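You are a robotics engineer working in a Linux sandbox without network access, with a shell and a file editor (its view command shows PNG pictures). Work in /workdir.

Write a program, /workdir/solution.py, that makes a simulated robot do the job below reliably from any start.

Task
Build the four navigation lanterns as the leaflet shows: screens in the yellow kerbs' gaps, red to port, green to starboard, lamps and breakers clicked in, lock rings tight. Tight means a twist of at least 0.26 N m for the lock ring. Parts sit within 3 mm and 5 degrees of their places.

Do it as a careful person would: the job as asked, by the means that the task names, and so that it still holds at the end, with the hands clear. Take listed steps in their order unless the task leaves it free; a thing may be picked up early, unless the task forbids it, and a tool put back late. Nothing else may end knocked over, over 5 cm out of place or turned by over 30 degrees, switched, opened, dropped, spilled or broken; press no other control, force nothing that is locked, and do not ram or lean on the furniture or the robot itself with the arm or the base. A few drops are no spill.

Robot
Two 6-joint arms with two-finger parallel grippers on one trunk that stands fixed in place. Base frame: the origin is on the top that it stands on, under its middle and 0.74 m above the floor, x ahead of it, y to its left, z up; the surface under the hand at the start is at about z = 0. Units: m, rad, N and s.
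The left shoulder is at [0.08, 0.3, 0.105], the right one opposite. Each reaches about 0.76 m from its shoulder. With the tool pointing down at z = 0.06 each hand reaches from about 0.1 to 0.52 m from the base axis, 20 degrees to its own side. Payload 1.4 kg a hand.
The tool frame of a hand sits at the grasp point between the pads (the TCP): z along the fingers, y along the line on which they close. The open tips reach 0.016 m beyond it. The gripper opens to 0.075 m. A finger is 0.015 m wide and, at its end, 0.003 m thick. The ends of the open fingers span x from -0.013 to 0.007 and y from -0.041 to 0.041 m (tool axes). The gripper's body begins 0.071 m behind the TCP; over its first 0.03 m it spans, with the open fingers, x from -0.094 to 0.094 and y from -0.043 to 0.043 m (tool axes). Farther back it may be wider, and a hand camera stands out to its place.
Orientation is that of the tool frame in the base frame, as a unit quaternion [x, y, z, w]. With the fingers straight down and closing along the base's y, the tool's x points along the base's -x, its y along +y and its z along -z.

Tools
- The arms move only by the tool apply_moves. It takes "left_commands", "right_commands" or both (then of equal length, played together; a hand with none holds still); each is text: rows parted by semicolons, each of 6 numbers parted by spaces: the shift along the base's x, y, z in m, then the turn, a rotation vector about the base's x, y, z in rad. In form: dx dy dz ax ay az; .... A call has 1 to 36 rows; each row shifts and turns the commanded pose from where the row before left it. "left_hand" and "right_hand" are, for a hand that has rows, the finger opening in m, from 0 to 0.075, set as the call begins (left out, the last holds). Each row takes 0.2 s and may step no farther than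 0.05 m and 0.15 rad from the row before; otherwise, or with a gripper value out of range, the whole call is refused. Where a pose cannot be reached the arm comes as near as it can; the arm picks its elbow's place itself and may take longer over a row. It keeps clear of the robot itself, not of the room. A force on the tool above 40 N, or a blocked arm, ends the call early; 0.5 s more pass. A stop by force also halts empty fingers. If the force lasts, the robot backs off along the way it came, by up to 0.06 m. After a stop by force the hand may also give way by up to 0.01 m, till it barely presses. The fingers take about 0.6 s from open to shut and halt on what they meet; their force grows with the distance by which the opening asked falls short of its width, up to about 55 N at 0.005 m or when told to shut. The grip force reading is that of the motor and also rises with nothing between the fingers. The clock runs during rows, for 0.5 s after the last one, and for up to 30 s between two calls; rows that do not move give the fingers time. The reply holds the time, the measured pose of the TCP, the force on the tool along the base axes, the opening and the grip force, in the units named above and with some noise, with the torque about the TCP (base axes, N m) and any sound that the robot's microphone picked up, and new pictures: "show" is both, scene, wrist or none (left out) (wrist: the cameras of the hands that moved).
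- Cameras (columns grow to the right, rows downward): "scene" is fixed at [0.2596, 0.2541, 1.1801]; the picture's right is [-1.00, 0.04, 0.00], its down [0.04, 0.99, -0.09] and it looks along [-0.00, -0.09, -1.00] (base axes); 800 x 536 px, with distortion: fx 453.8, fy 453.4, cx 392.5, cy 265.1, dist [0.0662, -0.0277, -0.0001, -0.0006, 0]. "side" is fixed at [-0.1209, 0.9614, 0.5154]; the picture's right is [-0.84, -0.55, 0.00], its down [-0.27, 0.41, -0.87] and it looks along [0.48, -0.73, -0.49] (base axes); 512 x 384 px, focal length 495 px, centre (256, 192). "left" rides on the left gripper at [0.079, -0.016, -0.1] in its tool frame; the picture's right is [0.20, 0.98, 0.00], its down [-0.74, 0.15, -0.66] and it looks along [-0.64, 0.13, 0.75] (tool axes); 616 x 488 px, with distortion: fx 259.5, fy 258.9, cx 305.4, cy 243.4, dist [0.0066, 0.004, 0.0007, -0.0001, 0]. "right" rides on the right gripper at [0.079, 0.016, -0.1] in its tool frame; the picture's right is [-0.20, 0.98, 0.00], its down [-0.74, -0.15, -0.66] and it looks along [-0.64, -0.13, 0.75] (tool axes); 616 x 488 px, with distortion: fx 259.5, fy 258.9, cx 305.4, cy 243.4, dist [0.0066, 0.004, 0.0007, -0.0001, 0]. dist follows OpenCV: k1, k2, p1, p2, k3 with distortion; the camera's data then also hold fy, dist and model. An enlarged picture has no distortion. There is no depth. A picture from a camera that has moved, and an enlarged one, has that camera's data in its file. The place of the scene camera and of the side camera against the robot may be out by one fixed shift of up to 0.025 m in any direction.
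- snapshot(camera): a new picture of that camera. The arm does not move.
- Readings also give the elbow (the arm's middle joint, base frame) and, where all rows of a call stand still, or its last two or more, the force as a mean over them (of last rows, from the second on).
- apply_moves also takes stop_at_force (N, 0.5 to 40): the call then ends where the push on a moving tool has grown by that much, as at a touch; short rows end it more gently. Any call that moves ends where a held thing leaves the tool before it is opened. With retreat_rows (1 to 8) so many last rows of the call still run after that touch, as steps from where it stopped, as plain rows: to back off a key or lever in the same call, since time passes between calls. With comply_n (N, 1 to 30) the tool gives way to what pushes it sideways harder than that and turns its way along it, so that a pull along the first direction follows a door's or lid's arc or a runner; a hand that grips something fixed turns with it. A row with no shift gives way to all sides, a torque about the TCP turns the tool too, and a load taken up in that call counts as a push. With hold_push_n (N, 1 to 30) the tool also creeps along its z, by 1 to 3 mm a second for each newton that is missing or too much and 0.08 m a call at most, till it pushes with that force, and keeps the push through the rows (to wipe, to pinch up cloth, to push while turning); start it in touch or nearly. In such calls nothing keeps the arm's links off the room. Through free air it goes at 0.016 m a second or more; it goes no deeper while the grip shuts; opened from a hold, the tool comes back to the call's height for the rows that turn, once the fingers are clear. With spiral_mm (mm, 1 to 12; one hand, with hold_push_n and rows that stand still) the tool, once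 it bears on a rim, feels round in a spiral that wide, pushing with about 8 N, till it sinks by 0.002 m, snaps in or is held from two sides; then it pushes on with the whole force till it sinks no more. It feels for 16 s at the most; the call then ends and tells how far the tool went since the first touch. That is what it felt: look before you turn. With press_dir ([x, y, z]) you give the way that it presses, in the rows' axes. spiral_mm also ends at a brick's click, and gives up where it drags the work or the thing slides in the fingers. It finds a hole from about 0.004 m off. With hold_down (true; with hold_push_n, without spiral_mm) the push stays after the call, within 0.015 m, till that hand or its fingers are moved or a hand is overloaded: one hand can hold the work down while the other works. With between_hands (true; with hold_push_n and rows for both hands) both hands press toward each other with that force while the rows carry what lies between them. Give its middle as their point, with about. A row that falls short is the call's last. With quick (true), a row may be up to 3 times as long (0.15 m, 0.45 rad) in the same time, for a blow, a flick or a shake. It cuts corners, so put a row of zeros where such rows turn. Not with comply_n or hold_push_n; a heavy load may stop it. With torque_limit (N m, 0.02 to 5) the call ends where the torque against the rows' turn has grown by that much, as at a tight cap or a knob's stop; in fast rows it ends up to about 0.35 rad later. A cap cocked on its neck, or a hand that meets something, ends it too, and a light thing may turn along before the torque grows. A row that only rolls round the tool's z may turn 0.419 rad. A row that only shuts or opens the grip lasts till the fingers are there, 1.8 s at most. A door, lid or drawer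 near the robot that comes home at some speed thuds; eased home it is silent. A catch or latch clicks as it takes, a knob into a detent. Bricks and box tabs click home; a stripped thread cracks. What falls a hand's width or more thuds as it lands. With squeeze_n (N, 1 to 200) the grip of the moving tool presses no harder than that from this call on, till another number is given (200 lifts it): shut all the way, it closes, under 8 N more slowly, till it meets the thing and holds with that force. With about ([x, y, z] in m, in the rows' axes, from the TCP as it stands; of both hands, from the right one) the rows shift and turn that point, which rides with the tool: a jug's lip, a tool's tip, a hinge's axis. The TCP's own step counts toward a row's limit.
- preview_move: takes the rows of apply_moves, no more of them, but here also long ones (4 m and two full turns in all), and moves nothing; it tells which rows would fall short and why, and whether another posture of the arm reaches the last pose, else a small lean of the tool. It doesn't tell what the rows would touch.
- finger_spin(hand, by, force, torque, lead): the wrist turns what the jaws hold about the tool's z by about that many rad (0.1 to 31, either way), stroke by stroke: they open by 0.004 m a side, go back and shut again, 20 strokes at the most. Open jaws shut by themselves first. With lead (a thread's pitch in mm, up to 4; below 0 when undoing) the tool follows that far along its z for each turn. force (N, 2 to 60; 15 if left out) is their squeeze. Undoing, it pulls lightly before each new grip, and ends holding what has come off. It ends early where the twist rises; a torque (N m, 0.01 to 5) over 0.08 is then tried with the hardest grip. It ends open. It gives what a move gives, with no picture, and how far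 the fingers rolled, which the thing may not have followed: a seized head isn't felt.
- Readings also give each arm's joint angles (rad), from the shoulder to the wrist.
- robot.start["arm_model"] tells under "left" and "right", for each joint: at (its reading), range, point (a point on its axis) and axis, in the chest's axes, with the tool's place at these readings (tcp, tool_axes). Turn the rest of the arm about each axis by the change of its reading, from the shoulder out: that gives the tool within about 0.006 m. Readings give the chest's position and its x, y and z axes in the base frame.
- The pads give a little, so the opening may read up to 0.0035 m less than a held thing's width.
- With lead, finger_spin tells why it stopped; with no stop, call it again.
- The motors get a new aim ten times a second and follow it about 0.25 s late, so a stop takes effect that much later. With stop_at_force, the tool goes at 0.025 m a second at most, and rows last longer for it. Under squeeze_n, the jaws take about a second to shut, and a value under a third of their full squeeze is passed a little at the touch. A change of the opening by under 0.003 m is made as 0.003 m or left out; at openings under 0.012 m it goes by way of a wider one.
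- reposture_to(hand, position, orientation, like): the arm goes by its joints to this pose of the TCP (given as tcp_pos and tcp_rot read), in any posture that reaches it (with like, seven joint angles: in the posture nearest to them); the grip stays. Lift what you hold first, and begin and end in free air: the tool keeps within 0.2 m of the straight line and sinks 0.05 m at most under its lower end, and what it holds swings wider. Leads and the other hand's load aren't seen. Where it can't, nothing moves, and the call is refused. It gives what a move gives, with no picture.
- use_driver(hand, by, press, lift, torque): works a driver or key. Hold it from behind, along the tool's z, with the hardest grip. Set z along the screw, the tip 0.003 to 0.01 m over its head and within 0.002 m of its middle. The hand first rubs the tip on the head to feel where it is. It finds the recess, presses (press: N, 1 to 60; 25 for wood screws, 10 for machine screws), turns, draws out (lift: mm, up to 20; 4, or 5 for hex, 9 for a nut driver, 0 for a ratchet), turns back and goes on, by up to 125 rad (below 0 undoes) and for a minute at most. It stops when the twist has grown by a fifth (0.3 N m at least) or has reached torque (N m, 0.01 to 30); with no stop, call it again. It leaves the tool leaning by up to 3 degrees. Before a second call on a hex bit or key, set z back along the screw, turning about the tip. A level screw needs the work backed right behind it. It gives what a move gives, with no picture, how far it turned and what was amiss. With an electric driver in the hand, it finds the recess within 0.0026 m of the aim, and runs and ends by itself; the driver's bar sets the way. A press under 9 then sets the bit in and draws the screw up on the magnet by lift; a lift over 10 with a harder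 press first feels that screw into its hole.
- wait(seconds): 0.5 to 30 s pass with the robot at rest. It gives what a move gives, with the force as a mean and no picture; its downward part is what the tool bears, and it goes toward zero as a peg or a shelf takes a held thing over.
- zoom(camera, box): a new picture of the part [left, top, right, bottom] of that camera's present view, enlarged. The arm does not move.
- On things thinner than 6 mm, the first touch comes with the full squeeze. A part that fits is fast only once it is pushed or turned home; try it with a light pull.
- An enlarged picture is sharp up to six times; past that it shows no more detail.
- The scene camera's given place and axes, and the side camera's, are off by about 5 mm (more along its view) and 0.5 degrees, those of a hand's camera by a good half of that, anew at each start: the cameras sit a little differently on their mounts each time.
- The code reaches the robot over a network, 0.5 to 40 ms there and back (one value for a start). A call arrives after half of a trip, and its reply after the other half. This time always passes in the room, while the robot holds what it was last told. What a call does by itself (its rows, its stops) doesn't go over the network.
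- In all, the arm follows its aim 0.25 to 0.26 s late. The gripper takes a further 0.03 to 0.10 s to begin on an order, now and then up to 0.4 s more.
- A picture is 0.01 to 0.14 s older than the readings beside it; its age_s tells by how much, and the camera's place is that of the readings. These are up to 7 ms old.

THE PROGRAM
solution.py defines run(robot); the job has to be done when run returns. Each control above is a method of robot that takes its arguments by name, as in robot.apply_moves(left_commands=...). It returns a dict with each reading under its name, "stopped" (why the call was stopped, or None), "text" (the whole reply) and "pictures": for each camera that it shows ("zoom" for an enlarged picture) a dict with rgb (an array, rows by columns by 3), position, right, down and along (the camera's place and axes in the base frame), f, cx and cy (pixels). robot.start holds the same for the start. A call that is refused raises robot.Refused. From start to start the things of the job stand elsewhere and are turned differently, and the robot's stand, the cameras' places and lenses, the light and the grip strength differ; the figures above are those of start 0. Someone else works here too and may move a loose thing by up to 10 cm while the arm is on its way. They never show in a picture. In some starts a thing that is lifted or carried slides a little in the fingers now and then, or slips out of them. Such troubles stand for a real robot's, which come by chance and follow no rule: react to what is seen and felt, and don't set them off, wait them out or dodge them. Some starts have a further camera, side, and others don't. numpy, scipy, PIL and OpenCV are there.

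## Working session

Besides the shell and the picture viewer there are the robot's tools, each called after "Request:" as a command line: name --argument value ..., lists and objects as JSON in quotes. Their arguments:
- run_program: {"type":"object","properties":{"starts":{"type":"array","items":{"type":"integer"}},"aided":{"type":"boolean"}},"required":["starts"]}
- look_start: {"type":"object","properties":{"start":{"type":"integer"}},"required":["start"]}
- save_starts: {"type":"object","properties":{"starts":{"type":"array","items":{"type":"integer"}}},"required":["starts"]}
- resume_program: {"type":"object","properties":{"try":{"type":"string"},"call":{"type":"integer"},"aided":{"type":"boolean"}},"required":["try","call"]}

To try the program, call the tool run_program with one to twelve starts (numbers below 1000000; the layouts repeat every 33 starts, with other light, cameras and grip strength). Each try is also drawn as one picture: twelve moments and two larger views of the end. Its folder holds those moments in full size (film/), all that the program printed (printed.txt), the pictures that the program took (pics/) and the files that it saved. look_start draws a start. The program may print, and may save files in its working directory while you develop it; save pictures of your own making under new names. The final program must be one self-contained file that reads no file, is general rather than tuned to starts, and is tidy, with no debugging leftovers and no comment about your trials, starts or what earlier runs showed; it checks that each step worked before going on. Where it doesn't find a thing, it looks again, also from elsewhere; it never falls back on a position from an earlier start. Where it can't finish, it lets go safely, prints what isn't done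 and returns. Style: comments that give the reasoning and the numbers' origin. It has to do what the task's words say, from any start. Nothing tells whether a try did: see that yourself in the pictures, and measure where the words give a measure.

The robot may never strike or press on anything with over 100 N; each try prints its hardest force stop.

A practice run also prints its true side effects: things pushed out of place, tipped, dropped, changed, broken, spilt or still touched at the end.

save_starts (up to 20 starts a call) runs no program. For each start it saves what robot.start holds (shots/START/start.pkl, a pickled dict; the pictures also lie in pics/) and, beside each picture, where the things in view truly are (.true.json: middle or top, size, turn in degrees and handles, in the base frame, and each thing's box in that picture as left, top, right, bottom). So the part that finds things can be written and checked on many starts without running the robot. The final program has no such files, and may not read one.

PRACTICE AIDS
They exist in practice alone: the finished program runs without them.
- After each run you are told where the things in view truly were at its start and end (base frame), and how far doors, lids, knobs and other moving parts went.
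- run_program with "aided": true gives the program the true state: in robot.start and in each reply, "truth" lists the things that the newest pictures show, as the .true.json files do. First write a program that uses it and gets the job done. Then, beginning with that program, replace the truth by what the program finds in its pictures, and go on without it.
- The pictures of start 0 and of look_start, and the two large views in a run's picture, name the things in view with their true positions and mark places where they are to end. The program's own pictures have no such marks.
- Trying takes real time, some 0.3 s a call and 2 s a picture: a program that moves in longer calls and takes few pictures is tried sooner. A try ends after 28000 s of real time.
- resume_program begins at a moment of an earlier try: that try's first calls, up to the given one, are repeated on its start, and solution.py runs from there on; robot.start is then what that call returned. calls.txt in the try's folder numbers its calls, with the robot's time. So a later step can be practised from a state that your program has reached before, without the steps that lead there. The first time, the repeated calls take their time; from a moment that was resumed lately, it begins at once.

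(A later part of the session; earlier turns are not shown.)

Request:
run_program --starts '[12,13,14,15,16,17,18,19,20,21,22,23]'

```text
start 12: the program ran to its end; ended at 216 s after 119 calls; force stops 0; side effects: none; picture: runs/013_start12/film.png
truly, at the start (base frame, m): wide light screen middle [0.513, 0.631, 0.018], turned 109.0 degrees; red lantern lens middle [0.413, -0.117, 0.025], turned -132.0 degrees; narrow light screen middle [0.443, 0.307, 0.018], turned -167.0 degrees; clear lantern lens middle [0.182, 0.124, 0.025], turned -88.0 degrees; medium light screen middle [0.315, 0.701, 0.018], turned 162.0 degrees; clear lantern lens middle [0.11, 0.031, 0.025], turned -102.0 degrees; wide light screen middle [0.196, 0.333, 0.018], turned -110.0 degrees; green lantern lens middle [0.442, -0.022, 0.025], turned 32.0 degrees; lantern lamp middle [0.092, 0.459, 0.009], turned -101.0 degrees; lock ring middle [0.399, 0.546, 0.007], turned -106.0 degrees; three amp blade breaker middle [0.268, -0.202, 0.022], turned -123.0 degrees; lantern lamp middle [0.299, 0.564, 0.009], turned 119.0 degrees; lock ring middle [0.612, 0.437, 0.007], turned -63.0 degrees; ten amp blade breaker middle [0.317, -0.127, 0.022], turned -123.0 degrees; lantern lamp middle [0.201, 0.211, 0.009], turned 40.0 degrees; lock ring middle [0.49, 0.54, 0.007], turned -67.0 degrees
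truly, at the end (base frame, m): wide light screen middle [0.513, 0.631, 0.018], turned 109.0 degrees; red lantern lens middle [0.413, -0.117, 0.025], turned -132.0 degrees; narrow light screen middle [0.443, 0.307, 0.018], turned -167.0 degrees; clear lantern lens middle [0.182, 0.124, 0.025], turned -88.0 degrees; medium light screen middle [0.315, 0.701, 0.018], turned 162.0 degrees; clear lantern lens middle [0.11, 0.031, 0.025], turned -102.0 degrees; wide light screen middle [0.196, 0.333, 0.018], turned -110.0 degrees; green lantern lens middle [0.442, -0.022, 0.025], turned 32.0 degrees; lantern lamp middle [0.092, 0.459, 0.009], turned -101.0 degrees; lock ring middle [0.399, 0.546, 0.007], turned -106.0 degrees; three amp blade breaker middle [0.268, -0.202, 0.022], turned -123.0 degrees; lantern lamp middle [0.299, 0.564, 0.009], turned 119.0 degrees; lock ring middle [0.612, 0.437, 0.007], turned -63.0 degrees; ten amp blade breaker middle [0.317, -0.127, 0.022], turned -123.0 degrees; lantern lamp middle [0.201, 0.211, 0.009], turned 40.0 degrees; lock ring middle [0.49, 0.54, 0.007], turned -67.0 degrees
bar [339.7 142.2  16.0  -0.0   0.0   0.0] 0.96
   sight #1 c8 0.82 622 [ -7.2   2.5 -10.6  -2.2   3.8   0.5] 
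   sight #2 c10 0.92 516 [ 4.6  1.5 -3.3 -1.5  2.1  0.8] 
   sight #3 c12 0.94 565 [ 2.3  8.1 -1.3  1.3  1.0  0.0] 
   sight #4 c15 0.93 582 [-0.2 -0.8  1.6 -0.3 -0.1 -0.1] 
   sight #5 c17 0.96 608 [ 1.7 -1.6  0.9  0.2  0.2  0.4] 
   sight #6 c19 0.93 578 [-0.4  1.5 -1.2 -0.2 -0.1 -0.0] 
   sight #7 c21 0.95 419 [-0.3  1.2 -0.2 -0.2 -0.1 -0.2] 
   sight #8 c23 0.74 100 [ 3.0  5.6  9.6 -0.2  0.0  0.3] 
   sight #9 c28 0.82 509 [-7.9  4.3 -8.9 -0.3  3.1  0.1] 
   sight #10 c31 0.93 467 [1.0 0.5 0.9 0.3 0.2 0.1] 
   sight #11 c33 0.86 757 [-2.1  0.5  1.4 -0.1 -0.3 -0.1] 
   sight #12 c35 0.85 682 [ 0.2 -0.1 -0.1 -0.0  0.0  0.2] 
   sight #13 c37 0.87 699 [-0.1 -0.6 -0.2 -0.2  0.1 -0.1] 
   sight #14 c39 0.87 737 [ 0.2 -0.4  1.4  0.2  0.1 -0.0] 
   sight #15 c41 0.87 223 [ 0.7 -1.6  0.0 -0.1  0.2 -0.2] 
   sight #16 c43 0.85 674 [ 0.2 -0.5  0.3 -0.0 -0.1 -0.0] 
   survey #17 c59 scene 15 16 ['black wide screen 0.47']
   survey #18 c74 scene 18 20 ['white lamp 0.50', 'black wide screen 0.47']
   survey #19 c89 scene 19 20 ['white lamp 0.50']
   survey #20 c104 scene 19 20 ['white lamp 0.50']
   survey #21 c119 scene 20 20 []
sure 20 cpu 67 clock 214.3

start 13: the program ran to its end; ended at 117 s after 56 calls; force stops 0; side effects: none; picture: runs/013_start13/film.png
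truly, at the start (base frame, m): wide light screen middle [0.406, 0.506, 0.018], turned 149.0 degrees; red lantern lens middle [0.478, 0.026, 0.025], turned -84.0 degrees; narrow light screen middle [0.29, 0.631, 0.018], turned 74.0 degrees; clear lantern lens middle [0.141, 0.044, 0.025], turned 29.0 degrees; medium light screen middle [0.47, 0.554, 0.018], turned 87.0 degrees; clear lantern lens middle [0.43, -0.121, 0.025], turned -2.0 degrees; wide light screen middle [0.378, 0.6, 0.018], turned 137.0 degrees; green lantern lens middle [0.548, -0.133, 0.025], turned -153.0 degrees; lantern lamp middle [0.308, 0.44, 0.009], turned 13.0 degrees; lock ring middle [0.091, 0.459, 0.007], turned -60.0 degrees; three amp blade breaker middle [0.15, -0.165, 0.022], turned -105.0 degrees; lantern lamp middle [0.355, 0.68, 0.009], turned 177.0 degrees; lock ring middle [0.469, 0.191, 0.007], turned -122.0 degrees; ten amp blade breaker middle [0.173, -0.078, 0.022], turned -105.0 degrees; lantern lamp middle [0.074, 0.589, 0.009], turned 82.0 degrees; lock ring middle [0.378, 0.392, 0.007], turned 142.0 degrees
truly, at the end (base frame, m): wide light screen middle [0.406, 0.506, 0.018], turned 149.0 degrees; red lantern lens middle [0.478, 0.026, 0.025], turned -84.0 degrees; narrow light screen middle [0.29, 0.631, 0.018], turned 74.0 degrees; clear lantern lens middle [0.141, 0.044, 0.025], turned 29.0 degrees; medium light screen middle [0.47, 0.554, 0.018], turned 87.0 degrees; clear lantern lens middle [0.43, -0.121, 0.025], turned -2.0 degrees; wide light screen middle [0.378, 0.6, 0.018], turned 137.0 degrees; green lantern lens middle [0.548, -0.133, 0.025], turned -153.0 degrees; lantern lamp middle [0.308, 0.44, 0.009], turned 13.0 degrees; lock ring middle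 [0.091, 0.459, 0.007], turned -60.0 degrees; three amp blade breaker middle [0.15, -0.165, 0.022], turned -105.0 degrees; lantern lamp middle [0.355, 0.68, 0.009], turned 177.0 degrees; lock ring middle [0.469, 0.191, 0.007], turned -122.0 degrees; ten amp blade breaker middle [0.173, -0.078, 0.022], turned -105.0 degrees; lantern lamp middle [0.074, 0.589, 0.009], turned 82.0 degrees; lock ring middle [0.378, 0.392, 0.007], turned 142.0 degrees
bar [322.8 145.1  15.7  -0.0   0.0  -0.5] 0.92
   sight #1 c10 0.95 668 [ 20.9  14.5 -12.8   5.3   1.9  -1.0] 
   sight #2 c12 0.94 578 [-2.0 -2.2 -1.3  1.6  0.6  0.2] 
   sight #3 c14 0.96 348 [ 1.2 -1.3  0.3 -0.5  0.1 -0.1] 
   sight #4 c16 0.92 496 [ 1.5  0.5  1.1 -0.1 -0.0 -0.3] 
   sight #5 c18 0.95 646 [-1.8  0.5 -0.3 -0.3  0.2  0.1] 
   sight #6 c20 0.93 387 [-0.4 -0.4  0.4 -0.1 -0.1 -0.2] 
   sight #7 c22 0.93 618 [-0.1  0.3 -0.1 -0.1  0.6  0.2] 
   sight #8 c24 0.87 584 [-1.0 -1.2  0.3 -0.1 -0.1 -0.2] 
   sight #9 c28 0.34 583 [12.6 24.0 -5.3  1.5  1.3  1.8] 
   sight #10 c31 0.93 495 [5.1 8.2 1.5 1.9 1.0 1.5] 
   !! c32 right hand out of reach, approached as far as the arm can: row 4 (row 4: the arm would meet the other arm; short by 0.016 m and 0.035 rad)
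   !! c33 right hand out of reach, approached as far as the arm can: row 1 (row 1: the arm would meet the other arm; short by 0.009 m and 0.122 rad)
   !! c34 right hand out of reach, approached as far as the arm can: row 1 (row 1: the arm would meet the other arm; short by 0.007 m and 0.105 rad)
   !! c35 right hand out of reach, approached as far as the arm can: row 1 (row 1: the arm would meet the other arm; short by 0.022 m and 0.0 rad)
   !! c36 right hand out of reach, approached as far as the arm can: row 1 (row 1: the arm would meet the other arm; short by 0.012 m and 0.122 rad)
   !! c37 right hand out of reach, approached as far as the arm can: row 1 (row 1: the arm would meet the other arm; short by 0.025 m and 0.0 rad)
   !! c38 right hand out of reach, approached as far as the arm can: row 1 (row 1: the arm would meet the other arm; short by 0.022 m and 0.087 rad)
   !! c39 right hand out of reach, approached as far as the arm can: row 1 (row 1: the arm would meet the other arm; short by 0.018 m and 0.0 rad)
   !! c40 right hand out of reach, approached as far as the arm can: row 1 (row 1: the arm would meet the other arm; short by 0.012 m and 0.105 rad)
   sight #11 c42 0.92 487 [ 3.7 -0.8 -0.2  0.6  0.8  0.8] 
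   sight #12 c44 0.93 549 [ 1.2 -0.2 -1.9 -0.6  0.0 -0.2] 
   sight #13 c46 0.84 657 [-1.8  0.2 -0.4  0.6 -0.2  0.2] 
   survey #14 c56 scene 20 20 ['white lamp 0.68', 'black lock ring 0.66']
sure 20 cpu 14 clock 116.1

start 14: the program ran to its end; ended at 130 s after 69 calls; force stops 0; side effects: none; picture: runs/013_start14/film.png
truly, at the start (base frame, m): wide light screen middle [0.453, 0.579, 0.018], turned -69.0 degrees; red lantern lens middle [0.048, 0.103, 0.025], turned 86.0 degrees; narrow light screen middle [0.384, 0.327, 0.018], turned 56.0 degrees; clear lantern lens middle [0.146, -0.19, 0.025], turned -33.0 degrees; medium light screen middle [0.627, 0.407, 0.018], turned 108.0 degrees; clear lantern lens middle [0.359, -0.047, 0.025], turned 80.0 degrees; wide light screen middle [0.406, 0.371, 0.018], turned -120.0 degrees; green lantern lens middle [0.274, -0.089, 0.025], turned 32.0 degrees; lantern lamp middle [0.302, 0.346, 0.009], turned -95.0 degrees; lock ring middle [0.477, 0.037, 0.007], turned -177.0 degrees; three amp blade breaker middle [0.127, -0.03, 0.022], turned -118.0 degrees; lantern lamp middle [0.661, 0.22, 0.009], turned -170.0 degrees; lock ring middle [0.765, 0.226, 0.007], turned 153.0 degrees; ten amp blade breaker middle [0.169, 0.05, 0.022], turned -118.0 degrees; lantern lamp middle [0.576, 0.203, 0.009], turned -87.0 degrees; lock ring middle [0.718, 0.421, 0.007], turned -74.0 degrees
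truly, at the end (base frame, m): wide light screen middle [0.453, 0.579, 0.018], turned -69.0 degrees; red lantern lens middle [0.048, 0.103, 0.025], turned 86.0 degrees; narrow light screen middle [0.384, 0.327, 0.018], turned 56.0 degrees; clear lantern lens middle [0.146, -0.19, 0.025], turned -33.0 degrees; medium light screen middle [0.627, 0.407, 0.018], turned 108.0 degrees; clear lantern lens middle [0.359, -0.047, 0.025], turned 80.0 degrees; wide light screen middle [0.406, 0.371, 0.018], turned -120.0 degrees; green lantern lens middle [0.274, -0.089, 0.025], turned 32.0 degrees; lantern lamp middle [0.302, 0.346, 0.009], turned -95.0 degrees; lock ring middle [0.477, 0.037, 0.007], turned -177.0 degrees; three amp blade breaker middle [0.127, -0.03, 0.022], turned -118.0 degrees; lantern lamp middle [0.661, 0.22, 0.009], turned -170.0 degrees; lock ring middle [0.765, 0.226, 0.007], turned 153.0 degrees; ten amp blade breaker middle [0.169, 0.05, 0.022], turned -118.0 degrees; lantern lamp middle [0.576, 0.203, 0.009], turned -87.0 degrees; lock ring middle [0.718, 0.421, 0.007], turned -74.0 degrees
bar [421.5 157.7   2.8   0.0   0.0 -45.1] 0.96
   sight #1 c8 0.95 536 [-8.8  0.7 -7.3  0.5  4.7  2.1] 
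   sight #2 c10 0.94 686 [-0.2 -2.1 -2.6 -0.8  2.2  0.6] 
   sight #3 c12 0.9 478 [ 1.5  1.5  0.6 -0.9  0.6 -0.3] 
   sight #4 c15 0.88 592 [ 1.7 -0.7  0.0 -0.2  0.3  0.0] 
   sight #5 c17 0.93 490 [0.5 0.4 0.5 0.2 0.0 0.1] 
   sight #6 c19 0.89 729 [-2.1  1.0 -1.0  0.4  0.2 -0.2] 
   sight #7 c21 0.94 652 [-0.5 -0.1 -0.6  0.1  0.1  0.1] 
   sight #8 c23 0.91 679 [-0.8 -1.5  0.2  0.0  0.2 -0.2] 
   sight #9 c28 0.23 605 [ -9.4 -36.4 -12.4   2.7  -1.0   7.3] 
   sight #10 c33 0.91 422 [ -1.6 -10.5  -9.7  -1.9   0.4   1.7] 
   sight #11 c35 0.79 764 [ 1.4  0.4 -1.2 -0.6  0.4  0.5] 
   sight #12 c37 0.7 751 [-2.1  1.0 -0.3 -0.1 -0.5  0.2] 
   sight #13 c39 0.85 584 [-0.4 -0.8  1.3  0.3 -0.0 -0.2] 
   sight #14 c41 0.73 431 [ 1.4 -2.0  0.8  0.2 -0.1 -0.2] 
   sight #15 c43 0.93 647 [-0.5 -0.6 -0.3  0.1  0.2  0.3] 
   sight #16 c45 0.9 785 [-0.4 -0.4 -1.1  0.0  0.4 -0.3] 
   sight #17 c47 0.77 789 [-1.6  0.2  0.1  0.0 -0.2  0.1] 
   survey #18 c58 scene 19 20 ['red lens 0.42']
   survey #19 c69 scene 20 20 []
sure 20 cpu 22 clock 129.1

start 15: the program ran to its end; ended at 270 s after 141 calls; force stops 0; side effects: none; picture: runs/013_start15/film.png
truly, at the start (base frame, m): wide light screen middle [0.363, 0.215, 0.018], turned 103.0 degrees; red lantern lens middle [0.617, -0.36, 0.025], turned 151.0 degrees; narrow light screen middle [-0.066, 0.086, 0.018], turned 58.0 degrees; clear lantern lens middle [0.648, -0.247, 0.025], turned 50.0 degrees; medium light screen middle [0.531, -0.074, 0.018], turned -44.0 degrees; clear lantern lens middle [0.59, -0.182, 0.025], turned -59.0 degrees; wide light screen middle [0.196, -0.165, 0.018], turned -103.0 degrees; green lantern lens middle [0.779, -0.224, 0.025], turned -147.0 degrees; lantern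 lamp middle [0.29, 0.045, 0.009], turned 79.0 degrees; lock ring middle [0.414, -0.032, 0.007], turned -37.0 degrees; three amp blade breaker middle [0.422, -0.462, 0.022], turned -21.0 degrees; lantern lamp middle [0.294, 0.149, 0.009], turned -84.0 degrees; lock ring middle [0.137, 0.129, 0.007], turned -1.0 degrees; ten amp blade breaker middle [0.337, -0.431, 0.022], turned -21.0 degrees; lantern lamp middle [0.0, 0.175, 0.009], turned 131.0 degrees; lock ring middle [0.221, 0.351, 0.007], turned 100.0 degrees
truly, at the end (base frame, m): wide light screen middle [0.363, 0.215, 0.018], turned 103.0 degrees; red lantern lens middle [0.617, -0.36, 0.025], turned 151.0 degrees; narrow light screen middle [-0.066, 0.086, 0.018], turned 58.0 degrees; clear lantern lens middle [0.648, -0.247, 0.025], turned 50.0 degrees; medium light screen middle [0.531, -0.074, 0.018], turned -44.0 degrees; clear lantern lens middle [0.59, -0.182, 0.025], turned -59.0 degrees; wide light screen middle [0.196, -0.165, 0.018], turned -103.0 degrees; green lantern lens middle [0.779, -0.224, 0.025], turned -147.0 degrees; lantern lamp middle [0.29, 0.045, 0.009], turned 79.0 degrees; lock ring middle [0.414, -0.032, 0.007], turned -37.0 degrees; three amp blade breaker middle [0.422, -0.462, 0.022], turned -21.0 degrees; lantern lamp middle [0.294, 0.149, 0.009], turned -84.0 degrees; lock ring middle [0.137, 0.129, 0.007], turned -1.0 degrees; ten amp blade breaker middle [0.337, -0.431, 0.022], turned -21.0 degrees; lantern lamp middle [0.0, 0.175, 0.009], turned 131.0 degrees; lock ring middle [0.221, 0.351, 0.007], turned 100.0 degrees
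bar [ 416.3 -154.2   10.2   -0.0   -0.0   44.7] 0.93
   sight #1 c12 0.56 763 [-14.8   5.9 -20.1  -1.9   2.0   4.1] 
   sight #2 c14 0.84 680 [ 9.1  0.4  6.7 -1.5  1.3  1.4] 
   sight #3 c16 0.92 525 [ 5.6  2.9  0.2  0.5  1.8 -0.4] 
   sight #4 c18 0.88 442 [-0.8 -1.0  0.1  0.1  0.6 -0.4] 
   sight #5 c20 0.81 689 [ 3.4  0.9  0.8  0.7  1.1 -0.5] 
   sight #6 c22 0.9 583 [ 0.4 -0.6  1.8  0.2 -0.0 -0.1] 
   sight #7 c24 0.88 638 [-1.3  0.4  0.6  0.1  0.9 -0.5] 
   sight #8 c26 0.94 658 [ 1.1  2.2 -0.9  0.1  0.3  0.0] 
   sight #9 c31 0.83 785 [-6.2 13.9 -6.4  1.0 -3.0  0.8] 
   sight #10 c33 0.95 622 [-3.3  1.0  5.0  1.1 -0.2  0.1] 
   sight #11 c36 0.89 635 [-2.2  2.1 -1.5 -1.3 -0.4 -0.2] 
   sight #12 c38 0.91 808 [ 0.6  1.6  0.1 -0.1 -0.4  0.2] 
   sight #13 c40 0.91 796 [-0.2 -0.3 -1.6 -0.3  0.2  0.0] 
   sight #14 c42 0.84 563 [ 0.6  0.5 -0.4  0.2 -0.1 -0.2] 
   sight #15 c44 0.93 587 [ 1.4 -1.3  0.1  0.3 -0.1 -0.2] 
   sight #16 c46 0.93 521 [-0.3  0.3  0.2 -0.0  0.3  0.1] 
   survey #17 c57 scene 18 18 ['blue narrow screen 0.66']
   survey #18 c68 scene 19 19 ['white lamp 0.66', 'blue narrow screen 0.66']
   survey #19 c80 scene 19 19 ['white lamp 0.66', 'blue narrow screen 0.67']
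   survey #20 c93 scene 19 19 ['white lamp 0.66', 'blue narrow screen 0.67']
   survey #21 c105 scene 19 19 ['white lamp 0.66', 'blue narrow screen 0.67']
   survey #22 c109 left 19 19 []
   survey #23 c111 left 19 19 []
   survey #24 c113 left 19 19 []
   survey #25 c115 left 18 18 []
   survey #26 c117 left 18 18 []
   survey #27 c119 left 18 18 []
   survey #28 c121 left 17 17 []
   !! c122 stopped in row 8 (left hand): the arm was blocked (forearm on something outside); the commanded pose is now the measured one
   !! c123 stopped in row 3 (left hand): the arm was blocked (forearm on something outside); the commanded pose is now the measured one
   survey #29 c126 right 17 17 []
   survey #30 c128 right 17 18 ['black lock ring 0.59']
   survey #31 c130 right 16 16 []
   survey #32 c132 right 16 16 []
   survey #33 c134 right 16 16 []
   survey #34 c136 right 16 17 ['white lamp 0.60']
   survey #35 c138 right 16 17 ['white lamp 0.60']
   survey #36 c140 right 16 17 ['white lamp 0.60']
   !! c141 right hand out of reach, approached as far as the arm can: row 1 (row 1: the arm would meet the robot's body; short by 0.01 m and 0.052 rad)
sure 16 cpu 69 clock 269.7

start 16: the program ran to its end; ended at 251 s after 126 calls; force stops 0; side effects: none; picture: runs/013_start16/film.png
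truly, at the start (base frame, m): wide light screen middle [0.172, 0.184, 0.018], turned 62.0 degrees; red lantern lens middle [0.6, -0.605, 0.025], turned -88.0 degrees; narrow light screen middle [0.52, 0.133, 0.018], turned 25.0 degrees; clear lantern lens middle [0.451, -0.495, 0.025], turned -114.0 degrees; medium light screen middle [0.153, 0.125, 0.018], turned -17.0 degrees; clear lantern lens middle [0.453, -0.733, 0.025], turned -117.0 degrees; wide light screen middle [0.374, 0.028, 0.018], turned 32.0 degrees; green lantern lens middle [0.43, -0.346, 0.025], turned 174.0 degrees; lantern lamp middle [0.424, -0.026, 0.009], turned 7.0 degrees; lock ring middle [0.173, -0.252, 0.007], turned 65.0 degrees; three amp blade breaker middle [0.246, -0.627, 0.022], turned -87.0 degrees; lantern lamp middle [0.442, -0.125, 0.009], turned 150.0 degrees; lock ring middle [0.497, 0.207, 0.007], turned -131.0 degrees; ten amp blade breaker middle [0.241, -0.537, 0.022], turned -87.0 degrees; lantern lamp middle [0.413, 0.148, 0.009], turned -154.0 degrees; lock ring middle [0.439, 0.331, 0.007], turned 1.0 degrees
truly, at the end (base frame, m): wide light screen middle [0.172, 0.184, 0.018], turned 62.0 degrees; red lantern lens middle [0.6, -0.605, 0.025], turned -88.0 degrees; narrow light screen middle [0.52, 0.133, 0.018], turned 25.0 degrees; clear lantern lens middle [0.451, -0.495, 0.025], turned -114.0 degrees; medium light screen middle [0.153, 0.125, 0.018], turned -17.0 degrees; clear lantern lens middle [0.453, -0.733, 0.025], turned -117.0 degrees; wide light screen middle [0.374, 0.028, 0.018], turned 32.0 degrees; green lantern lens middle [0.43, -0.346, 0.025], turned 174.0 degrees; lantern lamp middle [0.424, -0.026, 0.009], turned 7.0 degrees; lock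 ring middle [0.173, -0.252, 0.007], turned 65.0 degrees; three amp blade breaker middle [0.246, -0.627, 0.022], turned -87.0 degrees; lantern lamp middle [0.442, -0.125, 0.009], turned 150.0 degrees; lock ring middle [0.497, 0.207, 0.007], turned -131.0 degrees; ten amp blade breaker middle [0.241, -0.537, 0.022], turned -87.0 degrees; lantern lamp middle [0.413, 0.148, 0.009], turned -154.0 degrees; lock ring middle [0.439, 0.331, 0.007], turned 1.0 degrees
ring 0.56']
   survey #20 c85 scene 18 20 ['white lamp 0.64', 'white lamp 0.59', 'black lock ring 0.56']
   survey #21 c96 scene 18 20 ['white lamp 0.64', 'white lamp 0.59', 'black lock ring 0.56']
   survey #22 c100 left 18 20 ['white lamp 0.64', 'white lamp 0.59', 'black lock ring 0.56']
   !! c101 left hand out of reach, approached as far as the arm can: row 4 (row 4: the arm would meet the robot's body; short by 0.016 m and 0.087 rad)
   !! c102 left hand out of reach, approached as far as the arm can: row 1 (row 1: the arm would meet the robot's body; short by 0.019 m and 0.0 rad)
   !! c103 left hand out of reach, approached as far as the arm can: row 1 (row 1: the arm would meet the robot's body; short by 0.019 m and 0.0 rad)
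   !! c104 left hand out of reach, approached as far as the arm can: row 1 (row 1: the arm would meet the robot's body; short by 0.02 m and 0.0 rad)
   !! c105 left hand out of reach, approached as far as the arm can: row 1 (row 1: the arm would meet the robot's body; short by 0.019 m and 0.0 rad)
   !! c106 left hand out of reach, approached as far as the arm can: row 1 (row 1: the arm would meet the robot's body; short by 0.02 m and 0.0 rad)
   !! c107 left hand out of reach, approached as far as the arm can: row 1 (row 1: the arm would meet the robot's body; short by 0.02 m and 0.0 rad)
   !! c108 left hand out of reach, approached as far as the arm can: row 1 (row 1: the arm would meet the robot's body; short by 0.021 m and 0.0 rad)
   !! c109 left hand out of reach, approached as far as the arm can: row 1 (row 1: the arm would meet the robot's body; short by 0.018 m and 0.0 rad)
   survey #23 c111 right 18 20 ['white lamp 0.64', 'white lamp 0.59', 'black lock ring 0.56']
   survey #24 c113 right 17 19 ['white lamp 0.64', 'white lamp 0.59', 'black lock ring 0.56']
   survey #25 c115 right 17 19 ['white lamp 0.64', 'white lamp 0.59', 'black lock ring 0.56']
   survey #26 c117 right 17 19 ['white lamp 0.64', 'white lamp 0.59', 'black lock ring 0.56']
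   survey #27 c119 right 18 20 ['white lamp 0.64', 'white lamp 0.59', 'black lock ring 0.56']
   survey #28 c121 right 19 20 ['white lamp 0.64', 'white lamp 0.59']
   survey #29 c123 right 19 20 ['white lamp 0.64', 'white lamp 0.59']
   survey #30 c125 right 19 20 ['white lamp 0.64', 'white lamp 0.59']
   !! c126 right hand out of reach, approached as far as the arm can: row 1 (row 1: the arm would meet the robot's body; short by 0.011 m and 0.052 rad)
sure 19 cpu 59 clock 251.4

start 17: the program ran to its end; ended at 260 s after 132 calls; force stops 0; side effects: none; picture: runs/013_start17/film.png
truly, at the start (base frame, m): wide light screen middle [0.376, -0.03, 0.018], turned 95.0 degrees; red lantern lens middle [0.235, -0.76, 0.025], turned -23.0 degrees; narrow light screen middle [0.305, 0.229, 0.018], turned -13.0 degrees; clear lantern lens middle [0.467, -0.708, 0.025], turned -6.0 degrees; medium light screen middle [0.196, -0.079, 0.018], turned 77.0 degrees; clear lantern lens middle [0.387, -0.731, 0.025], turned -123.0 degrees; wide light screen middle [0.146, -0.018, 0.018], turned 59.0 degrees; green lantern lens middle [0.22, -0.201, 0.025], turned -117.0 degrees; lantern lamp middle [0.051, -0.104, 0.009], turned 28.0 degrees; lock ring middle [0.124, 0.094, 0.007], turned -160.0 degrees; three amp blade breaker middle [0.314, -0.581, 0.022], turned -112.0 degrees; lantern lamp middle [0.374, 0.095, 0.009], turned -100.0 degrees; lock ring middle [0.571, 0.11, 0.007], turned -144.0 degrees; ten amp blade breaker middle [0.348, -0.497, 0.022], turned -112.0 degrees; lantern lamp middle [0.439, -0.111, 0.009], turned -103.0 degrees; lock ring middle [0.456, 0.071, 0.007], turned -84.0 degrees
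truly, at the end (base frame, m): wide light screen middle [0.376, -0.03, 0.018], turned 95.0 degrees; red lantern lens middle [0.235, -0.76, 0.025], turned -23.0 degrees; narrow light screen middle [0.305, 0.229, 0.018], turned -13.0 degrees; clear lantern lens middle [0.467, -0.708, 0.025], turned -6.0 degrees; medium light screen middle [0.196, -0.079, 0.018], turned 77.0 degrees; clear lantern lens middle [0.387, -0.731, 0.025], turned -123.0 degrees; wide light screen middle [0.146, -0.018, 0.018], turned 59.0 degrees; green lantern lens middle [0.22, -0.201, 0.025], turned -117.0 degrees; lantern lamp middle [0.051, -0.104, 0.009], turned 28.0 degrees; lock ring middle [0.124, 0.094, 0.007], turned -160.0 degrees; three amp blade breaker middle [0.314, -0.581, 0.022], turned -112.0 degrees; lantern lamp middle [0.374, 0.095, 0.009], turned -100.0 degrees; lock ring middle [0.571, 0.11, 0.007], turned -144.0 degrees; ten amp blade breaker middle [0.348, -0.497, 0.022], turned -112.0 degrees; lantern lamp middle [0.439, -0.111, 0.009], turned -103.0 degrees; lock ring middle [0.456, 0.071, 0.007], turned -84.0 degrees
'white lamp 0.68', 'white lamp 0.57', 'green lens 0.68']
   survey #25 c106 left 19 20 ['white lamp 0.68', 'white lamp 0.68', 'white lamp 0.57', 'green lens 0.68']
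   !! c107 left hand out of reach, approached as far as the arm can: row 4 (row 4: the arm would meet the robot's body; short by 0.016 m and 0.087 rad)
   !! c108 left hand out of reach, approached as far as the arm can: row 1 (row 1: the arm would meet the robot's body; short by 0.016 m and 0.0 rad)
   !! c109 left hand out of reach, approached as far as the arm can: row 1 (row 1: the arm would meet the robot's body; short by 0.02 m and 0.0 rad)
   !! c110 left hand out of reach, approached as far as the arm can: row 1 (row 1: the arm would meet the robot's body; short by 0.02 m and 0.0 rad)
   !! c111 left hand out of reach, approached as far as the arm can: row 1 (row 1: the arm would meet the robot's body; short by 0.02 m and 0.0 rad)
   !! c112 left hand out of reach, approached as far as the arm can: row 1 (row 1: the arm would meet the robot's body; short by 0.02 m and 0.0 rad)
   !! c113 left hand out of reach, approached as far as the arm can: row 1 (row 1: the arm would meet the robot's body; short by 0.02 m and 0.0 rad)
   !! c114 left hand out of reach, approached as far as the arm can: row 1 (row 1: the arm would meet the robot's body; short by 0.02 m and 0.0 rad)
   !! c115 left hand out of reach, approached as far as the arm can: row 1 (row 1: the arm would meet the robot's body; short by 0.02 m and 0.0 rad)
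   survey #26 c117 right 19 20 ['white lamp 0.68', 'white lamp 0.68', 'white lamp 0.57', 'green lens 0.68']
   survey #27 c119 right 19 20 ['white lamp 0.68', 'white lamp 0.68', 'white lamp 0.57', 'green lens 0.68']
   survey #28 c121 right 19 20 ['white lamp 0.68', 'white lamp 0.68', 'white lamp 0.57', 'green lens 0.68']
   survey #29 c123 right 19 20 ['white lamp 0.68', 'white lamp 0.68', 'white lamp 0.57', 'green lens 0.68']
   survey #30 c125 right 19 20 ['white lamp 0.68', 'white lamp 0.68', 'white lamp 0.57']
   survey #31 c127 right 18 19 ['white lamp 0.68', 'white lamp 0.68', 'white lamp 0.57']
   survey #32 c129 right 18 19 ['white lamp 0.68', 'white lamp 0.68', 'white lamp 0.57']
   survey #33 c131 right 18 20 ['white lamp 0.68', 'white lamp 0.68', 'white lamp 0.57', 'black lock ring 0.44']
   !! c132 right hand out of reach, approached as far as the arm can: row 1 (row 1: the arm would meet the robot's body; short by 0.012 m and 0.07 rad)
sure 18 cpu 61 clock 259.5

start 18: the program ran to its end; ended at 233 s after 108 calls; force stops 0; side effects: none; picture: runs/013_start18/film.png
truly, at the start (base frame, m): wide light screen middle [0.178, -0.048, 0.018], turned -38.0 degrees; red lantern lens middle [0.071, -0.1, 0.025], turned -171.0 degrees; narrow light screen middle [0.473, 0.34, 0.018], turned -99.0 degrees; clear lantern lens middle [0.437, -0.255, 0.025], turned -99.0 degrees; medium light screen middle [0.56, 0.36, 0.018], turned 129.0 degrees; clear lantern lens middle [0.263, -0.5, 0.025], turned -27.0 degrees; wide light screen middle [0.255, 0.601, 0.018], turned -53.0 degrees; green lantern lens middle [0.165, -0.121, 0.025], turned 130.0 degrees; lantern lamp middle [0.422, 0.221, 0.009], turned 143.0 degrees; lock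 ring middle [0.421, 0.06, 0.007], turned 37.0 degrees; three amp blade breaker middle [0.23, -0.349, 0.022], turned -92.0 degrees; lantern lamp middle [0.166, 0.416, 0.009], turned 106.0 degrees; lock ring middle [0.408, 0.316, 0.007], turned 91.0 degrees; ten amp blade breaker middle [0.233, -0.259, 0.022], turned -92.0 degrees; lantern lamp middle [0.127, 0.098, 0.009], turned -21.0 degrees; lock ring middle [0.39, 0.429, 0.007], turned 9.0 degrees
truly, at the end (base frame, m): wide light screen middle [0.178, -0.048, 0.018], turned -38.0 degrees; red lantern lens middle [0.071, -0.1, 0.025], turned -171.0 degrees; narrow light screen middle [0.473, 0.34, 0.018], turned -99.0 degrees; clear lantern lens middle [0.437, -0.255, 0.025], turned -99.0 degrees; medium light screen middle [0.56, 0.36, 0.018], turned 129.0 degrees; clear lantern lens middle [0.263, -0.5, 0.025], turned -27.0 degrees; wide light screen middle [0.255, 0.601, 0.018], turned -53.0 degrees; green lantern lens middle [0.165, -0.121, 0.025], turned 130.0 degrees; lantern lamp middle [0.422, 0.221, 0.009], turned 143.0 degrees; lock ring middle [0.421, 0.06, 0.007], turned 37.0 degrees; three amp blade breaker middle [0.23, -0.349, 0.022], turned -92.0 degrees; lantern lamp middle [0.166, 0.416, 0.009], turned 106.0 degrees; lock ring middle [0.408, 0.316, 0.007], turned 91.0 degrees; ten amp blade breaker middle [0.233, -0.259, 0.022], turned -92.0 degrees; lantern lamp middle [0.127, 0.098, 0.009], turned -21.0 degrees; lock ring middle [0.39, 0.429, 0.007], turned 9.0 degrees
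bar [328.3  37.8  23.7  -0.0   0.0   0.2] 0.93
   sight #1 c7 0.92 591 [  3.4  21.5 -10.2   0.5   4.8  -1.2] 
   sight #2 c10 0.92 494 [ 8.1 -3.3  5.4 -1.1  1.9  0.7] 
   sight #3 c12 0.92 368 [ 2.7 -0.1  0.6 -0.4  0.3 -0.2] 
   sight #4 c14 0.91 364 [ 2.2  1.8  0.5 -0.2 -0.1  0.1] 
   sight #5 c16 0.93 739 [ 0.1  0.6  0.5 -0.2  0.3 -0.0] 
   sight #6 c19 0.93 711 [1.5 0.4 1.1 0.0 0.3 0.0] 
   sight #7 c21 0.92 588 [ 1.7  0.9  0.1 -0.2  0.3  0.3] 
   sight #8 c23 0.8 682 [ 0.8  1.4 -0.6 -0.1  0.1  0.2] 
   sight #9 c28 0.64 634 [ 7.9  8.1 -8.3 -2.6  1.1  2.0] 
   sight #10 c30 0.94 217 [ 4.6  5.3 -0.8 -0.3 -0.3 -0.6] 
   sight #11 c32 0.91 582 [-0.3  0.2 -1.9 -0.2  0.4  0.2] 
   sight #12 c34 0.81 753 [-1.6 -0.0  0.5  0.0 -0.5  0.2] 
   sight #13 c36 0.79 468 [-0.7 -0.4  0.5 -0.1 -0.2  0.3] 
   sight #14 c38 0.95 359 [-1.0  0.3  0.8  0.3  0.1  0.3] 
   sight #15 c40 0.92 145 [ 1.2  1.8  1.3 -0.1 -0.2  0.1] 
   sight #16 c42 0.92 621 [-1.0 -0.4 -0.1  0.3  0.5  0.3] 
   survey #17 c52 scene 19 19 []
   survey #18 c64 scene 19 19 []
   survey #19 c76 scene 19 19 []
   survey #20 c88 scene 19 19 []
   survey #21 c100 scene 19 19 []
   survey #22 c104 left 19 19 []
   survey #23 c106 left 20 20 []
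sure 20 cpu 51 clock 233.4

start 19: the program ran to its end; ended at 248 s after 122 calls; force stops 0; side effects: none; picture: runs/013_start19/film.png
truly, at the start (base frame, m): wide light screen middle [0.414, 0.375, 0.018], turned -159.0 degrees; red lantern lens middle [0.084, -0.155, 0.025], turned 126.0 degrees; narrow light screen middle [0.357, 0.071, 0.018], turned 145.0 degrees; clear lantern lens middle [0.306, -0.561, 0.025], turned -122.0 degrees; medium light screen middle [0.325, 0.146, 0.018], turned -80.0 degrees; clear lantern lens middle [0.438, -0.416, 0.025], turned -68.0 degrees; wide light screen middle [0.185, -0.176, 0.018], turned 17.0 degrees; green lantern lens middle [0.492, -0.163, 0.025], turned 113.0 degrees; lantern lamp middle [0.494, 0.172, 0.009], turned -112.0 degrees; lock ring middle [0.458, 0.039, 0.007], turned 173.0 degrees; three amp blade breaker middle [0.211, -0.54, 0.022], turned -81.0 degrees; lantern lamp middle [0.199, 0.016, 0.009], turned 98.0 degrees; lock ring middle [0.415, 0.15, 0.007], turned 145.0 degrees; ten amp blade breaker middle [0.198, -0.451, 0.022], turned -81.0 degrees; lantern lamp middle [0.145, 0.337, 0.009], turned 112.0 degrees; lock ring middle [0.339, 0.395, 0.007], turned -112.0 degrees
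truly, at the end (base frame, m): wide light screen middle [0.414, 0.375, 0.018], turned -159.0 degrees; red lantern lens middle [0.084, -0.155, 0.025], turned 126.0 degrees; narrow light screen middle [0.357, 0.071, 0.018], turned 145.0 degrees; clear lantern lens middle [0.306, -0.561, 0.025], turned -122.0 degrees; medium light screen middle [0.325, 0.146, 0.018], turned -80.0 degrees; clear lantern lens middle [0.438, -0.416, 0.025], turned -68.0 degrees; wide light screen middle [0.185, -0.176, 0.018], turned 17.0 degrees; green lantern lens middle [0.492, -0.163, 0.025], turned 113.0 degrees; lantern lamp middle [0.494, 0.172, 0.009], turned -112.0 degrees; lock ring middle [0.458, 0.039, 0.007], turned 173.0 degrees; three amp blade breaker middle [0.211, -0.54, 0.022], turned -81.0 degrees; lantern lamp middle [0.199, 0.016, 0.009], turned 98.0 degrees; lock ring middle [0.415, 0.15, 0.007], turned 145.0 degrees; ten amp blade breaker middle [0.198, -0.451, 0.022], turned -81.0 degrees; lantern lamp middle [0.145, 0.337, 0.009], turned 112.0 degrees; lock ring middle [0.339, 0.395, 0.007], turned -112.0 degrees
19 c72 scene 19 20 ['white lamp 0.65', 'white lamp 0.50', 'black wide screen 0.66']
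   survey #20 c81 scene 19 20 ['white lamp 0.65', 'white lamp 0.50', 'black wide screen 0.66']
   survey #21 c91 scene 19 20 ['white lamp 0.65', 'white lamp 0.57', 'black wide screen 0.66']
   survey #22 c95 left 19 20 ['white lamp 0.65', 'white lamp 0.57', 'black wide screen 0.66']
   !! c96 left hand out of reach, approached as far as the arm can: row 4 (row 4: the arm would meet the robot's body; short by 0.017 m and 0.087 rad)
   !! c97 left hand out of reach, approached as far as the arm can: row 1 (row 1: the arm would meet the robot's body; short by 0.019 m and 0.0 rad)
   !! c98 left hand out of reach, approached as far as the arm can: row 1 (row 1: the arm would meet the robot's body; short by 0.02 m and 0.0 rad)
   !! c99 left hand out of reach, approached as far as the arm can: row 1 (row 1: the arm would meet the robot's body; short by 0.019 m and 0.0 rad)
   !! c100 left hand out of reach, approached as far as the arm can: row 1 (row 1: the arm would meet the robot's body; short by 0.019 m and 0.0 rad)
   !! c101 left hand out of reach, approached as far as the arm can: row 1 (row 1: the arm would meet the robot's body; short by 0.021 m and 0.0 rad)
   !! c102 left hand out of reach, approached as far as the arm can: row 1 (row 1: the arm would meet the robot's body; short by 0.02 m and 0.0 rad)
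   !! c103 left hand out of reach, approached as far as the arm can: row 1 (row 1: the arm would meet the robot's body; short by 0.019 m and 0.0 rad)
   !! c104 left hand out of reach, approached as far as the arm can: row 1 (row 1: the arm would meet the robot's body; short by 0.02 m and 0.0 rad)
   survey #23 c106 right 19 20 ['white lamp 0.65', 'white lamp 0.57', 'black wide screen 0.66']
   survey #24 c108 right 19 20 ['white lamp 0.65', 'white lamp 0.57', 'black wide screen 0.66']
   survey #25 c110 right 19 20 ['white lamp 0.65', 'white lamp 0.57', 'black wide screen 0.66']
   survey #26 c112 right 19 20 ['white lamp 0.65', 'white lamp 0.57', 'black wide screen 0.66']
   survey #27 c114 right 18 19 ['white lamp 0.65', 'white lamp 0.57', 'black wide screen 0.66']
   survey #28 c116 right 18 19 ['white lamp 0.65', 'white lamp 0.57']
   survey #29 c118 right 18 19 ['white lamp 0.65', 'white lamp 0.57']
   survey #30 c120 right 18 19 ['white lamp 0.65', 'white lamp 0.57']
   survey #31 c122 right 18 19 ['white lamp 0.65', 'white lamp 0.57']
sure 18 cpu 55 clock 248.3

start 20: the program ran to its end; ended at 246 s after 124 calls; force stops 0; side effects: none; picture: runs/013_start20/film.png
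truly, at the start (base frame, m): wide light screen middle [0.113, 0.065, 0.018], turned -172.0 degrees; red lantern lens middle [0.443, -0.4, 0.025], turned -170.0 degrees; narrow light screen middle [0.398, -0.028, 0.018], turned 18.0 degrees; clear lantern lens middle [0.464, -0.227, 0.025], turned -103.0 degrees; medium light screen middle [0.456, -0.3, 0.018], turned -18.0 degrees; clear lantern lens middle [0.13, -0.371, 0.025], turned 10.0 degrees; wide light screen middle [0.364, 0.319, 0.018], turned -161.0 degrees; green lantern lens middle [0.515, -0.56, 0.025], turned 18.0 degrees; lantern lamp middle [0.075, -0.132, 0.009], turned 44.0 degrees; lock ring middle [0.154, -0.225, 0.007], turned -102.0 degrees; three amp blade breaker middle [0.296, -0.614, 0.022], turned -70.0 degrees; lantern lamp middle [0.142, 0.132, 0.009], turned -12.0 degrees; lock ring middle [0.33, 0.09, 0.007], turned -78.0 degrees; ten amp blade breaker middle [0.265, -0.529, 0.022], turned -70.0 degrees; lantern lamp middle [0.453, -0.117, 0.009], turned -137.0 degrees; lock ring middle [0.438, 0.127, 0.007], turned -147.0 degrees
truly, at the end (base frame, m): wide light screen middle [0.113, 0.065, 0.018], turned -172.0 degrees; red lantern lens middle [0.443, -0.4, 0.025], turned -170.0 degrees; narrow light screen middle [0.398, -0.028, 0.018], turned 18.0 degrees; clear lantern lens middle [0.464, -0.227, 0.025], turned -103.0 degrees; medium light screen middle [0.456, -0.3, 0.018], turned -18.0 degrees; clear lantern lens middle [0.13, -0.371, 0.025], turned 10.0 degrees; wide light screen middle [0.364, 0.319, 0.018], turned -161.0 degrees; green lantern lens middle [0.515, -0.56, 0.025], turned 18.0 degrees; lantern lamp middle [0.075, -0.132, 0.009], turned 44.0 degrees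; lock ring middle [0.154, -0.225, 0.007], turned -102.0 degrees; three amp blade breaker middle [0.296, -0.614, 0.022], turned -70.0 degrees; lantern lamp middle [0.142, 0.132, 0.009], turned -12.0 degrees; lock ring middle [0.33, 0.09, 0.007], turned -78.0 degrees; ten amp blade breaker middle [0.265, -0.529, 0.022], turned -70.0 degrees; lantern lamp middle [0.453, -0.117, 0.009], turned -137.0 degrees; lock ring middle [0.438, 0.127, 0.007], turned -147.0 degrees
 0.3 -0.1] 
   survey #17 c50 scene 15 17 ['white lamp 0.62', 'black lock ring 0.53']
   survey #18 c60 scene 18 19 ['white lamp 0.67', 'black lock ring 0.62']
   survey #19 c71 scene 19 20 ['white lamp 0.68', 'black lock ring 0.62']
   survey #20 c82 scene 19 20 ['white lamp 0.68', 'black lock ring 0.62']
   survey #21 c93 scene 19 20 ['white lamp 0.68', 'black lock ring 0.62']
   survey #22 c97 left 19 20 ['white lamp 0.68', 'black lock ring 0.62']
   !! c98 left hand out of reach, approached as far as the arm can: row 4 (row 4: the arm would meet the robot's body; short by 0.015 m and 0.087 rad)
   !! c99 left hand out of reach, approached as far as the arm can: row 1 (row 1: the arm would meet the robot's body; short by 0.02 m and 0.0 rad)
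   !! c100 left hand out of reach, approached as far as the arm can: row 1 (row 1: the arm would meet the robot's body; short by 0.02 m and 0.0 rad)
   !! c101 left hand out of reach, approached as far as the arm can: row 1 (row 1: the arm would meet the robot's body; short by 0.02 m and 0.0 rad)
   !! c102 left hand out of reach, approached as far as the arm can: row 1 (row 1: the arm would meet the robot's body; short by 0.02 m and 0.0 rad)
   !! c103 left hand out of reach, approached as far as the arm can: row 1 (row 1: the arm would meet the robot's body; short by 0.02 m and 0.0 rad)
   !! c104 left hand out of reach, approached as far as the arm can: row 1 (row 1: the arm would meet the robot's body; short by 0.02 m and 0.0 rad)
   !! c105 left hand out of reach, approached as far as the arm can: row 1 (row 1: the arm would meet the robot's body; short by 0.019 m and 0.0 rad)
   !! c106 left hand out of reach, approached as far as the arm can: row 1 (row 1: the arm would meet the robot's body; short by 0.02 m and 0.0 rad)
   survey #23 c108 right 19 20 ['white lamp 0.68', 'black lock ring 0.62']
   survey #24 c110 right 19 20 ['white lamp 0.68', 'black lock ring 0.62']
   survey #25 c112 right 19 20 ['white lamp 0.68', 'black lock ring 0.62']
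   survey #26 c114 right 19 20 ['white lamp 0.68', 'black lock ring 0.62']
   survey #27 c116 right 19 20 ['white lamp 0.68', 'black lock ring 0.62']
   survey #28 c118 right 17 18 ['white lamp 0.68', 'black lock ring 0.62']
   survey #29 c120 right 18 19 ['white lamp 0.68', 'black lock ring 0.62']
   survey #30 c122 right 18 19 ['white lamp 0.68', 'black lock ring 0.62']
   survey #31 c124 right 19 20 ['white lamp 0.68', 'black lock ring 0.62']
sure 19 cpu 60 clock 245.8

start 21: the program crashed; ended at 131 s after 59 calls; force stops 0; side effects: none; picture: runs/013_start21/film.png
truly, at the start (base frame, m): wide light screen middle [0.601, 0.662, 0.018], turned -80.0 degrees; red lantern lens middle [0.447, -0.287, 0.025], turned -80.0 degrees; narrow light screen middle [0.161, 0.552, 0.018], turned -15.0 degrees; clear lantern lens middle [0.131, -0.017, 0.025], turned 177.0 degrees; medium light screen middle [0.432, 0.419, 0.018], turned -90.0 degrees; clear lantern lens middle [0.065, 0.125, 0.025], turned 105.0 degrees; wide light screen middle [0.154, 0.419, 0.018], turned -157.0 degrees; green lantern lens middle [0.448, 0.016, 0.025], turned -115.0 degrees; lantern lamp middle [0.164, 0.733, 0.009], turned -98.0 degrees; lock ring middle [0.455, 0.233, 0.007], turned -178.0 degrees; three amp blade breaker middle [0.279, -0.13, 0.022], turned -59.0 degrees; lantern lamp middle [0.108, 0.531, 0.009], turned 107.0 degrees; lock ring middle [0.562, 0.575, 0.007], turned -168.0 degrees; ten amp blade breaker middle [0.232, -0.054, 0.022], turned -59.0 degrees; lantern lamp middle [0.375, 0.79, 0.009], turned -121.0 degrees; lock ring middle [0.343, 0.604, 0.007], turned -66.0 degrees
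truly, at the end (base frame, m): wide light screen middle [0.601, 0.662, 0.018], turned -80.0 degrees; red lantern lens middle [0.447, -0.287, 0.025], turned -80.0 degrees; narrow light screen middle [0.161, 0.552, 0.018], turned -15.0 degrees; clear lantern lens middle [0.131, -0.017, 0.025], turned 177.0 degrees; medium light screen middle [0.432, 0.419, 0.018], turned -90.0 degrees; clear lantern lens middle [0.065, 0.125, 0.025], turned 105.0 degrees; wide light screen middle [0.154, 0.419, 0.018], turned -157.0 degrees; green lantern lens middle [0.448, 0.016, 0.025], turned -115.0 degrees; lantern lamp middle [0.164, 0.733, 0.009], turned -98.0 degrees; lock ring middle [0.455, 0.233, 0.007], turned -178.0 degrees; three amp blade breaker middle [0.279, -0.13, 0.022], turned -59.0 degrees; lantern lamp middle [0.108, 0.531, 0.009], turned 107.0 degrees; lock ring middle [0.562, 0.575, 0.007], turned -168.0 degrees; ten amp blade breaker middle [0.232, -0.054, 0.022], turned -59.0 degrees; lantern lamp middle [0.375, 0.79, 0.009], turned -121.0 degrees; lock ring middle [0.343, 0.604, 0.007], turned -66.0 degrees
bar [342.5 248.9  21.8  -0.0   0.0   0.1] 0.93
   sight #1 c9 0.59 656 [-1.6 10.0 -7.9  1.7 -0.9 -5.2] 
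   sight #2 c11 0.93 544 [ -6.1 -10.3   1.1   0.6   1.9  -2.3] 
   sight #3 c14 0.95 596 [ 1.4 -0.0  3.6  0.6  0.6  0.1] 
   sight #4 c16 0.96 414 [ 0.3 -3.1  2.9  0.5  0.2  0.1] 
   sight #5 c18 0.93 472 [ 0.2  2.0 -2.2  0.2  0.4  0.2] 
   sight #6 c20 0.92 633 [-0.1 -2.3  1.5  0.9  0.3  0.3] 
   sight #7 c22 0.9 349 [-3.9  1.8  0.3  0.2 -0.3 -0.0] 
   sight #8 c25 0.8 854 [-2.3 -0.6  0.4  0.9 -0.2  0.2] 
   sight #9 c29 0.47 738 [-9.5 14.6 -1.8 -0.2  0.6  3.0] 
   sight #10 c36 0.5 598 [ -8.9 -67.0  -2.6   0.4   0.1   2.3] 
   sight #11 c39 0.32 66 [-22.3  -8.2  -0.7  -3.5   3.3   3.0] 
   sight #12 c42 0.44 804 [-11.0 -71.1   0.1  -0.4  -1.9   2.0] 
   sight #13 c45 0.61 716 [ -6.7 -84.4  -6.2   2.0   0.1   3.1] 
   sight #14 c47 0.3 741 [-14.2  23.7  11.4  -2.3  -1.8  -1.7] 
   sight #15 c49 0.18 624 [-16.1 -39.6 -12.0   0.4   0.6  -2.2] 
   sight #16 c51 0.3 699 [-10.8  28.0   9.8  -0.9   0.9  -1.8] 
   sight #17 c53 0.28 776 [10.5 22.6  1.1  1.8 -1.7  4.6] 
   sight #18 c55 0.17 613 [-22.0  13.3  -3.0   0.7   0.4   2.3] 
   sight #19 c57 0.26 812 [-11.2  18.0  -0.2   1.6   4.0  -3.0] 
   sight #20 c59 0.27 714 [-13.0  20.8  21.0  -1.7   0.4  -1.2] 
Traceback (most recent call last):
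  File "solution.py", line 2125, in run
    try: job.prepare()
         ~~~~~~~~~~~^^
  File "solution.py", line 1863, in prepare
    self.bench.calibrate(arm)
    ~~~~~~~~~~~~~~~~~~~~^^^^^
  File "solution.py", line 1331, in calibrate
    raise Trouble(f'the {arm.side} arm could not be calibrated on the bar')
<run_path>.Trouble: the right arm could not be calibrated on the bar

start 22: the program ran to its end; ended at 128 s after 68 calls; force stops 0; side effects: none; picture: runs/013_start22/film.png
truly, at the start (base frame, m): wide light screen middle [0.34, 0.168, 0.018], turned 75.0 degrees; red lantern lens middle [0.092, -0.543, 0.025], turned -8.0 degrees; narrow light screen middle [0.439, -0.074, 0.018], turned -109.0 degrees; clear lantern lens middle [0.449, -0.422, 0.025], turned 54.0 degrees; medium light screen middle [0.198, 0.241, 0.018], turned -115.0 degrees; clear lantern lens middle [0.16, -0.309, 0.025], turned 25.0 degrees; wide light screen middle [0.441, 0.19, 0.018], turned -39.0 degrees; green lantern lens middle [0.297, -0.555, 0.025], turned 174.0 degrees; lantern lamp middle [0.117, -0.049, 0.009], turned -117.0 degrees; lock ring middle [0.462, -0.303, 0.007], turned 169.0 degrees; three amp blade breaker middle [0.177, -0.539, 0.022], turned -92.0 degrees; lantern lamp middle [0.175, 0.136, 0.009], turned -61.0 degrees; lock ring middle [0.442, 0.017, 0.007], turned -24.0 degrees; ten amp blade breaker middle [0.18, -0.449, 0.022], turned -92.0 degrees; lantern lamp middle [0.141, -0.126, 0.009], turned 39.0 degrees; lock ring middle [0.326, 0.06, 0.007], turned -77.0 degrees
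truly, at the end (base frame, m): wide light screen middle [0.34, 0.168, 0.018], turned 75.0 degrees; red lantern lens middle [0.092, -0.543, 0.025], turned -8.0 degrees; narrow light screen middle [0.439, -0.074, 0.018], turned -109.0 degrees; clear lantern lens middle [0.449, -0.422, 0.025], turned 54.0 degrees; medium light screen middle [0.198, 0.241, 0.018], turned -115.0 degrees; clear lantern lens middle [0.16, -0.309, 0.025], turned 25.0 degrees; wide light screen middle [0.441, 0.19, 0.018], turned -39.0 degrees; green lantern lens middle [0.297, -0.555, 0.025], turned 174.0 degrees; lantern lamp middle [0.117, -0.049, 0.009], turned -117.0 degrees; lock ring middle [0.462, -0.303, 0.007], turned 169.0 degrees; three amp blade breaker middle [0.177, -0.539, 0.022], turned -92.0 degrees; lantern lamp middle [0.175, 0.136, 0.009], turned -61.0 degrees; lock ring middle [0.442, 0.017, 0.007], turned -24.0 degrees; ten amp blade breaker middle [0.18, -0.449, 0.022], turned -92.0 degrees; lantern lamp middle [0.141, -0.126, 0.009], turned 39.0 degrees; lock ring middle [0.326, 0.06, 0.007], turned -77.0 degrees
bar [ 341.7 -240.9   26.3    0.0    0.0   -0.3] 0.94
   sight #1 c7 0.77 820 [-7.3 -9.1 -9.4  1.0  1.0 -1.6] 
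   sight #2 c9 0.9 746 [-1.8  0.8 -0.9  0.2 -0.1 -0.1] 
   sight #3 c11 0.91 763 [-1.3 -0.4 -1.5 -0.2 -0.1 -0.4] 
   sight #4 c13 0.74 774 [-1.8 -0.7  1.1 -0.1 -0.1 -0.4] 
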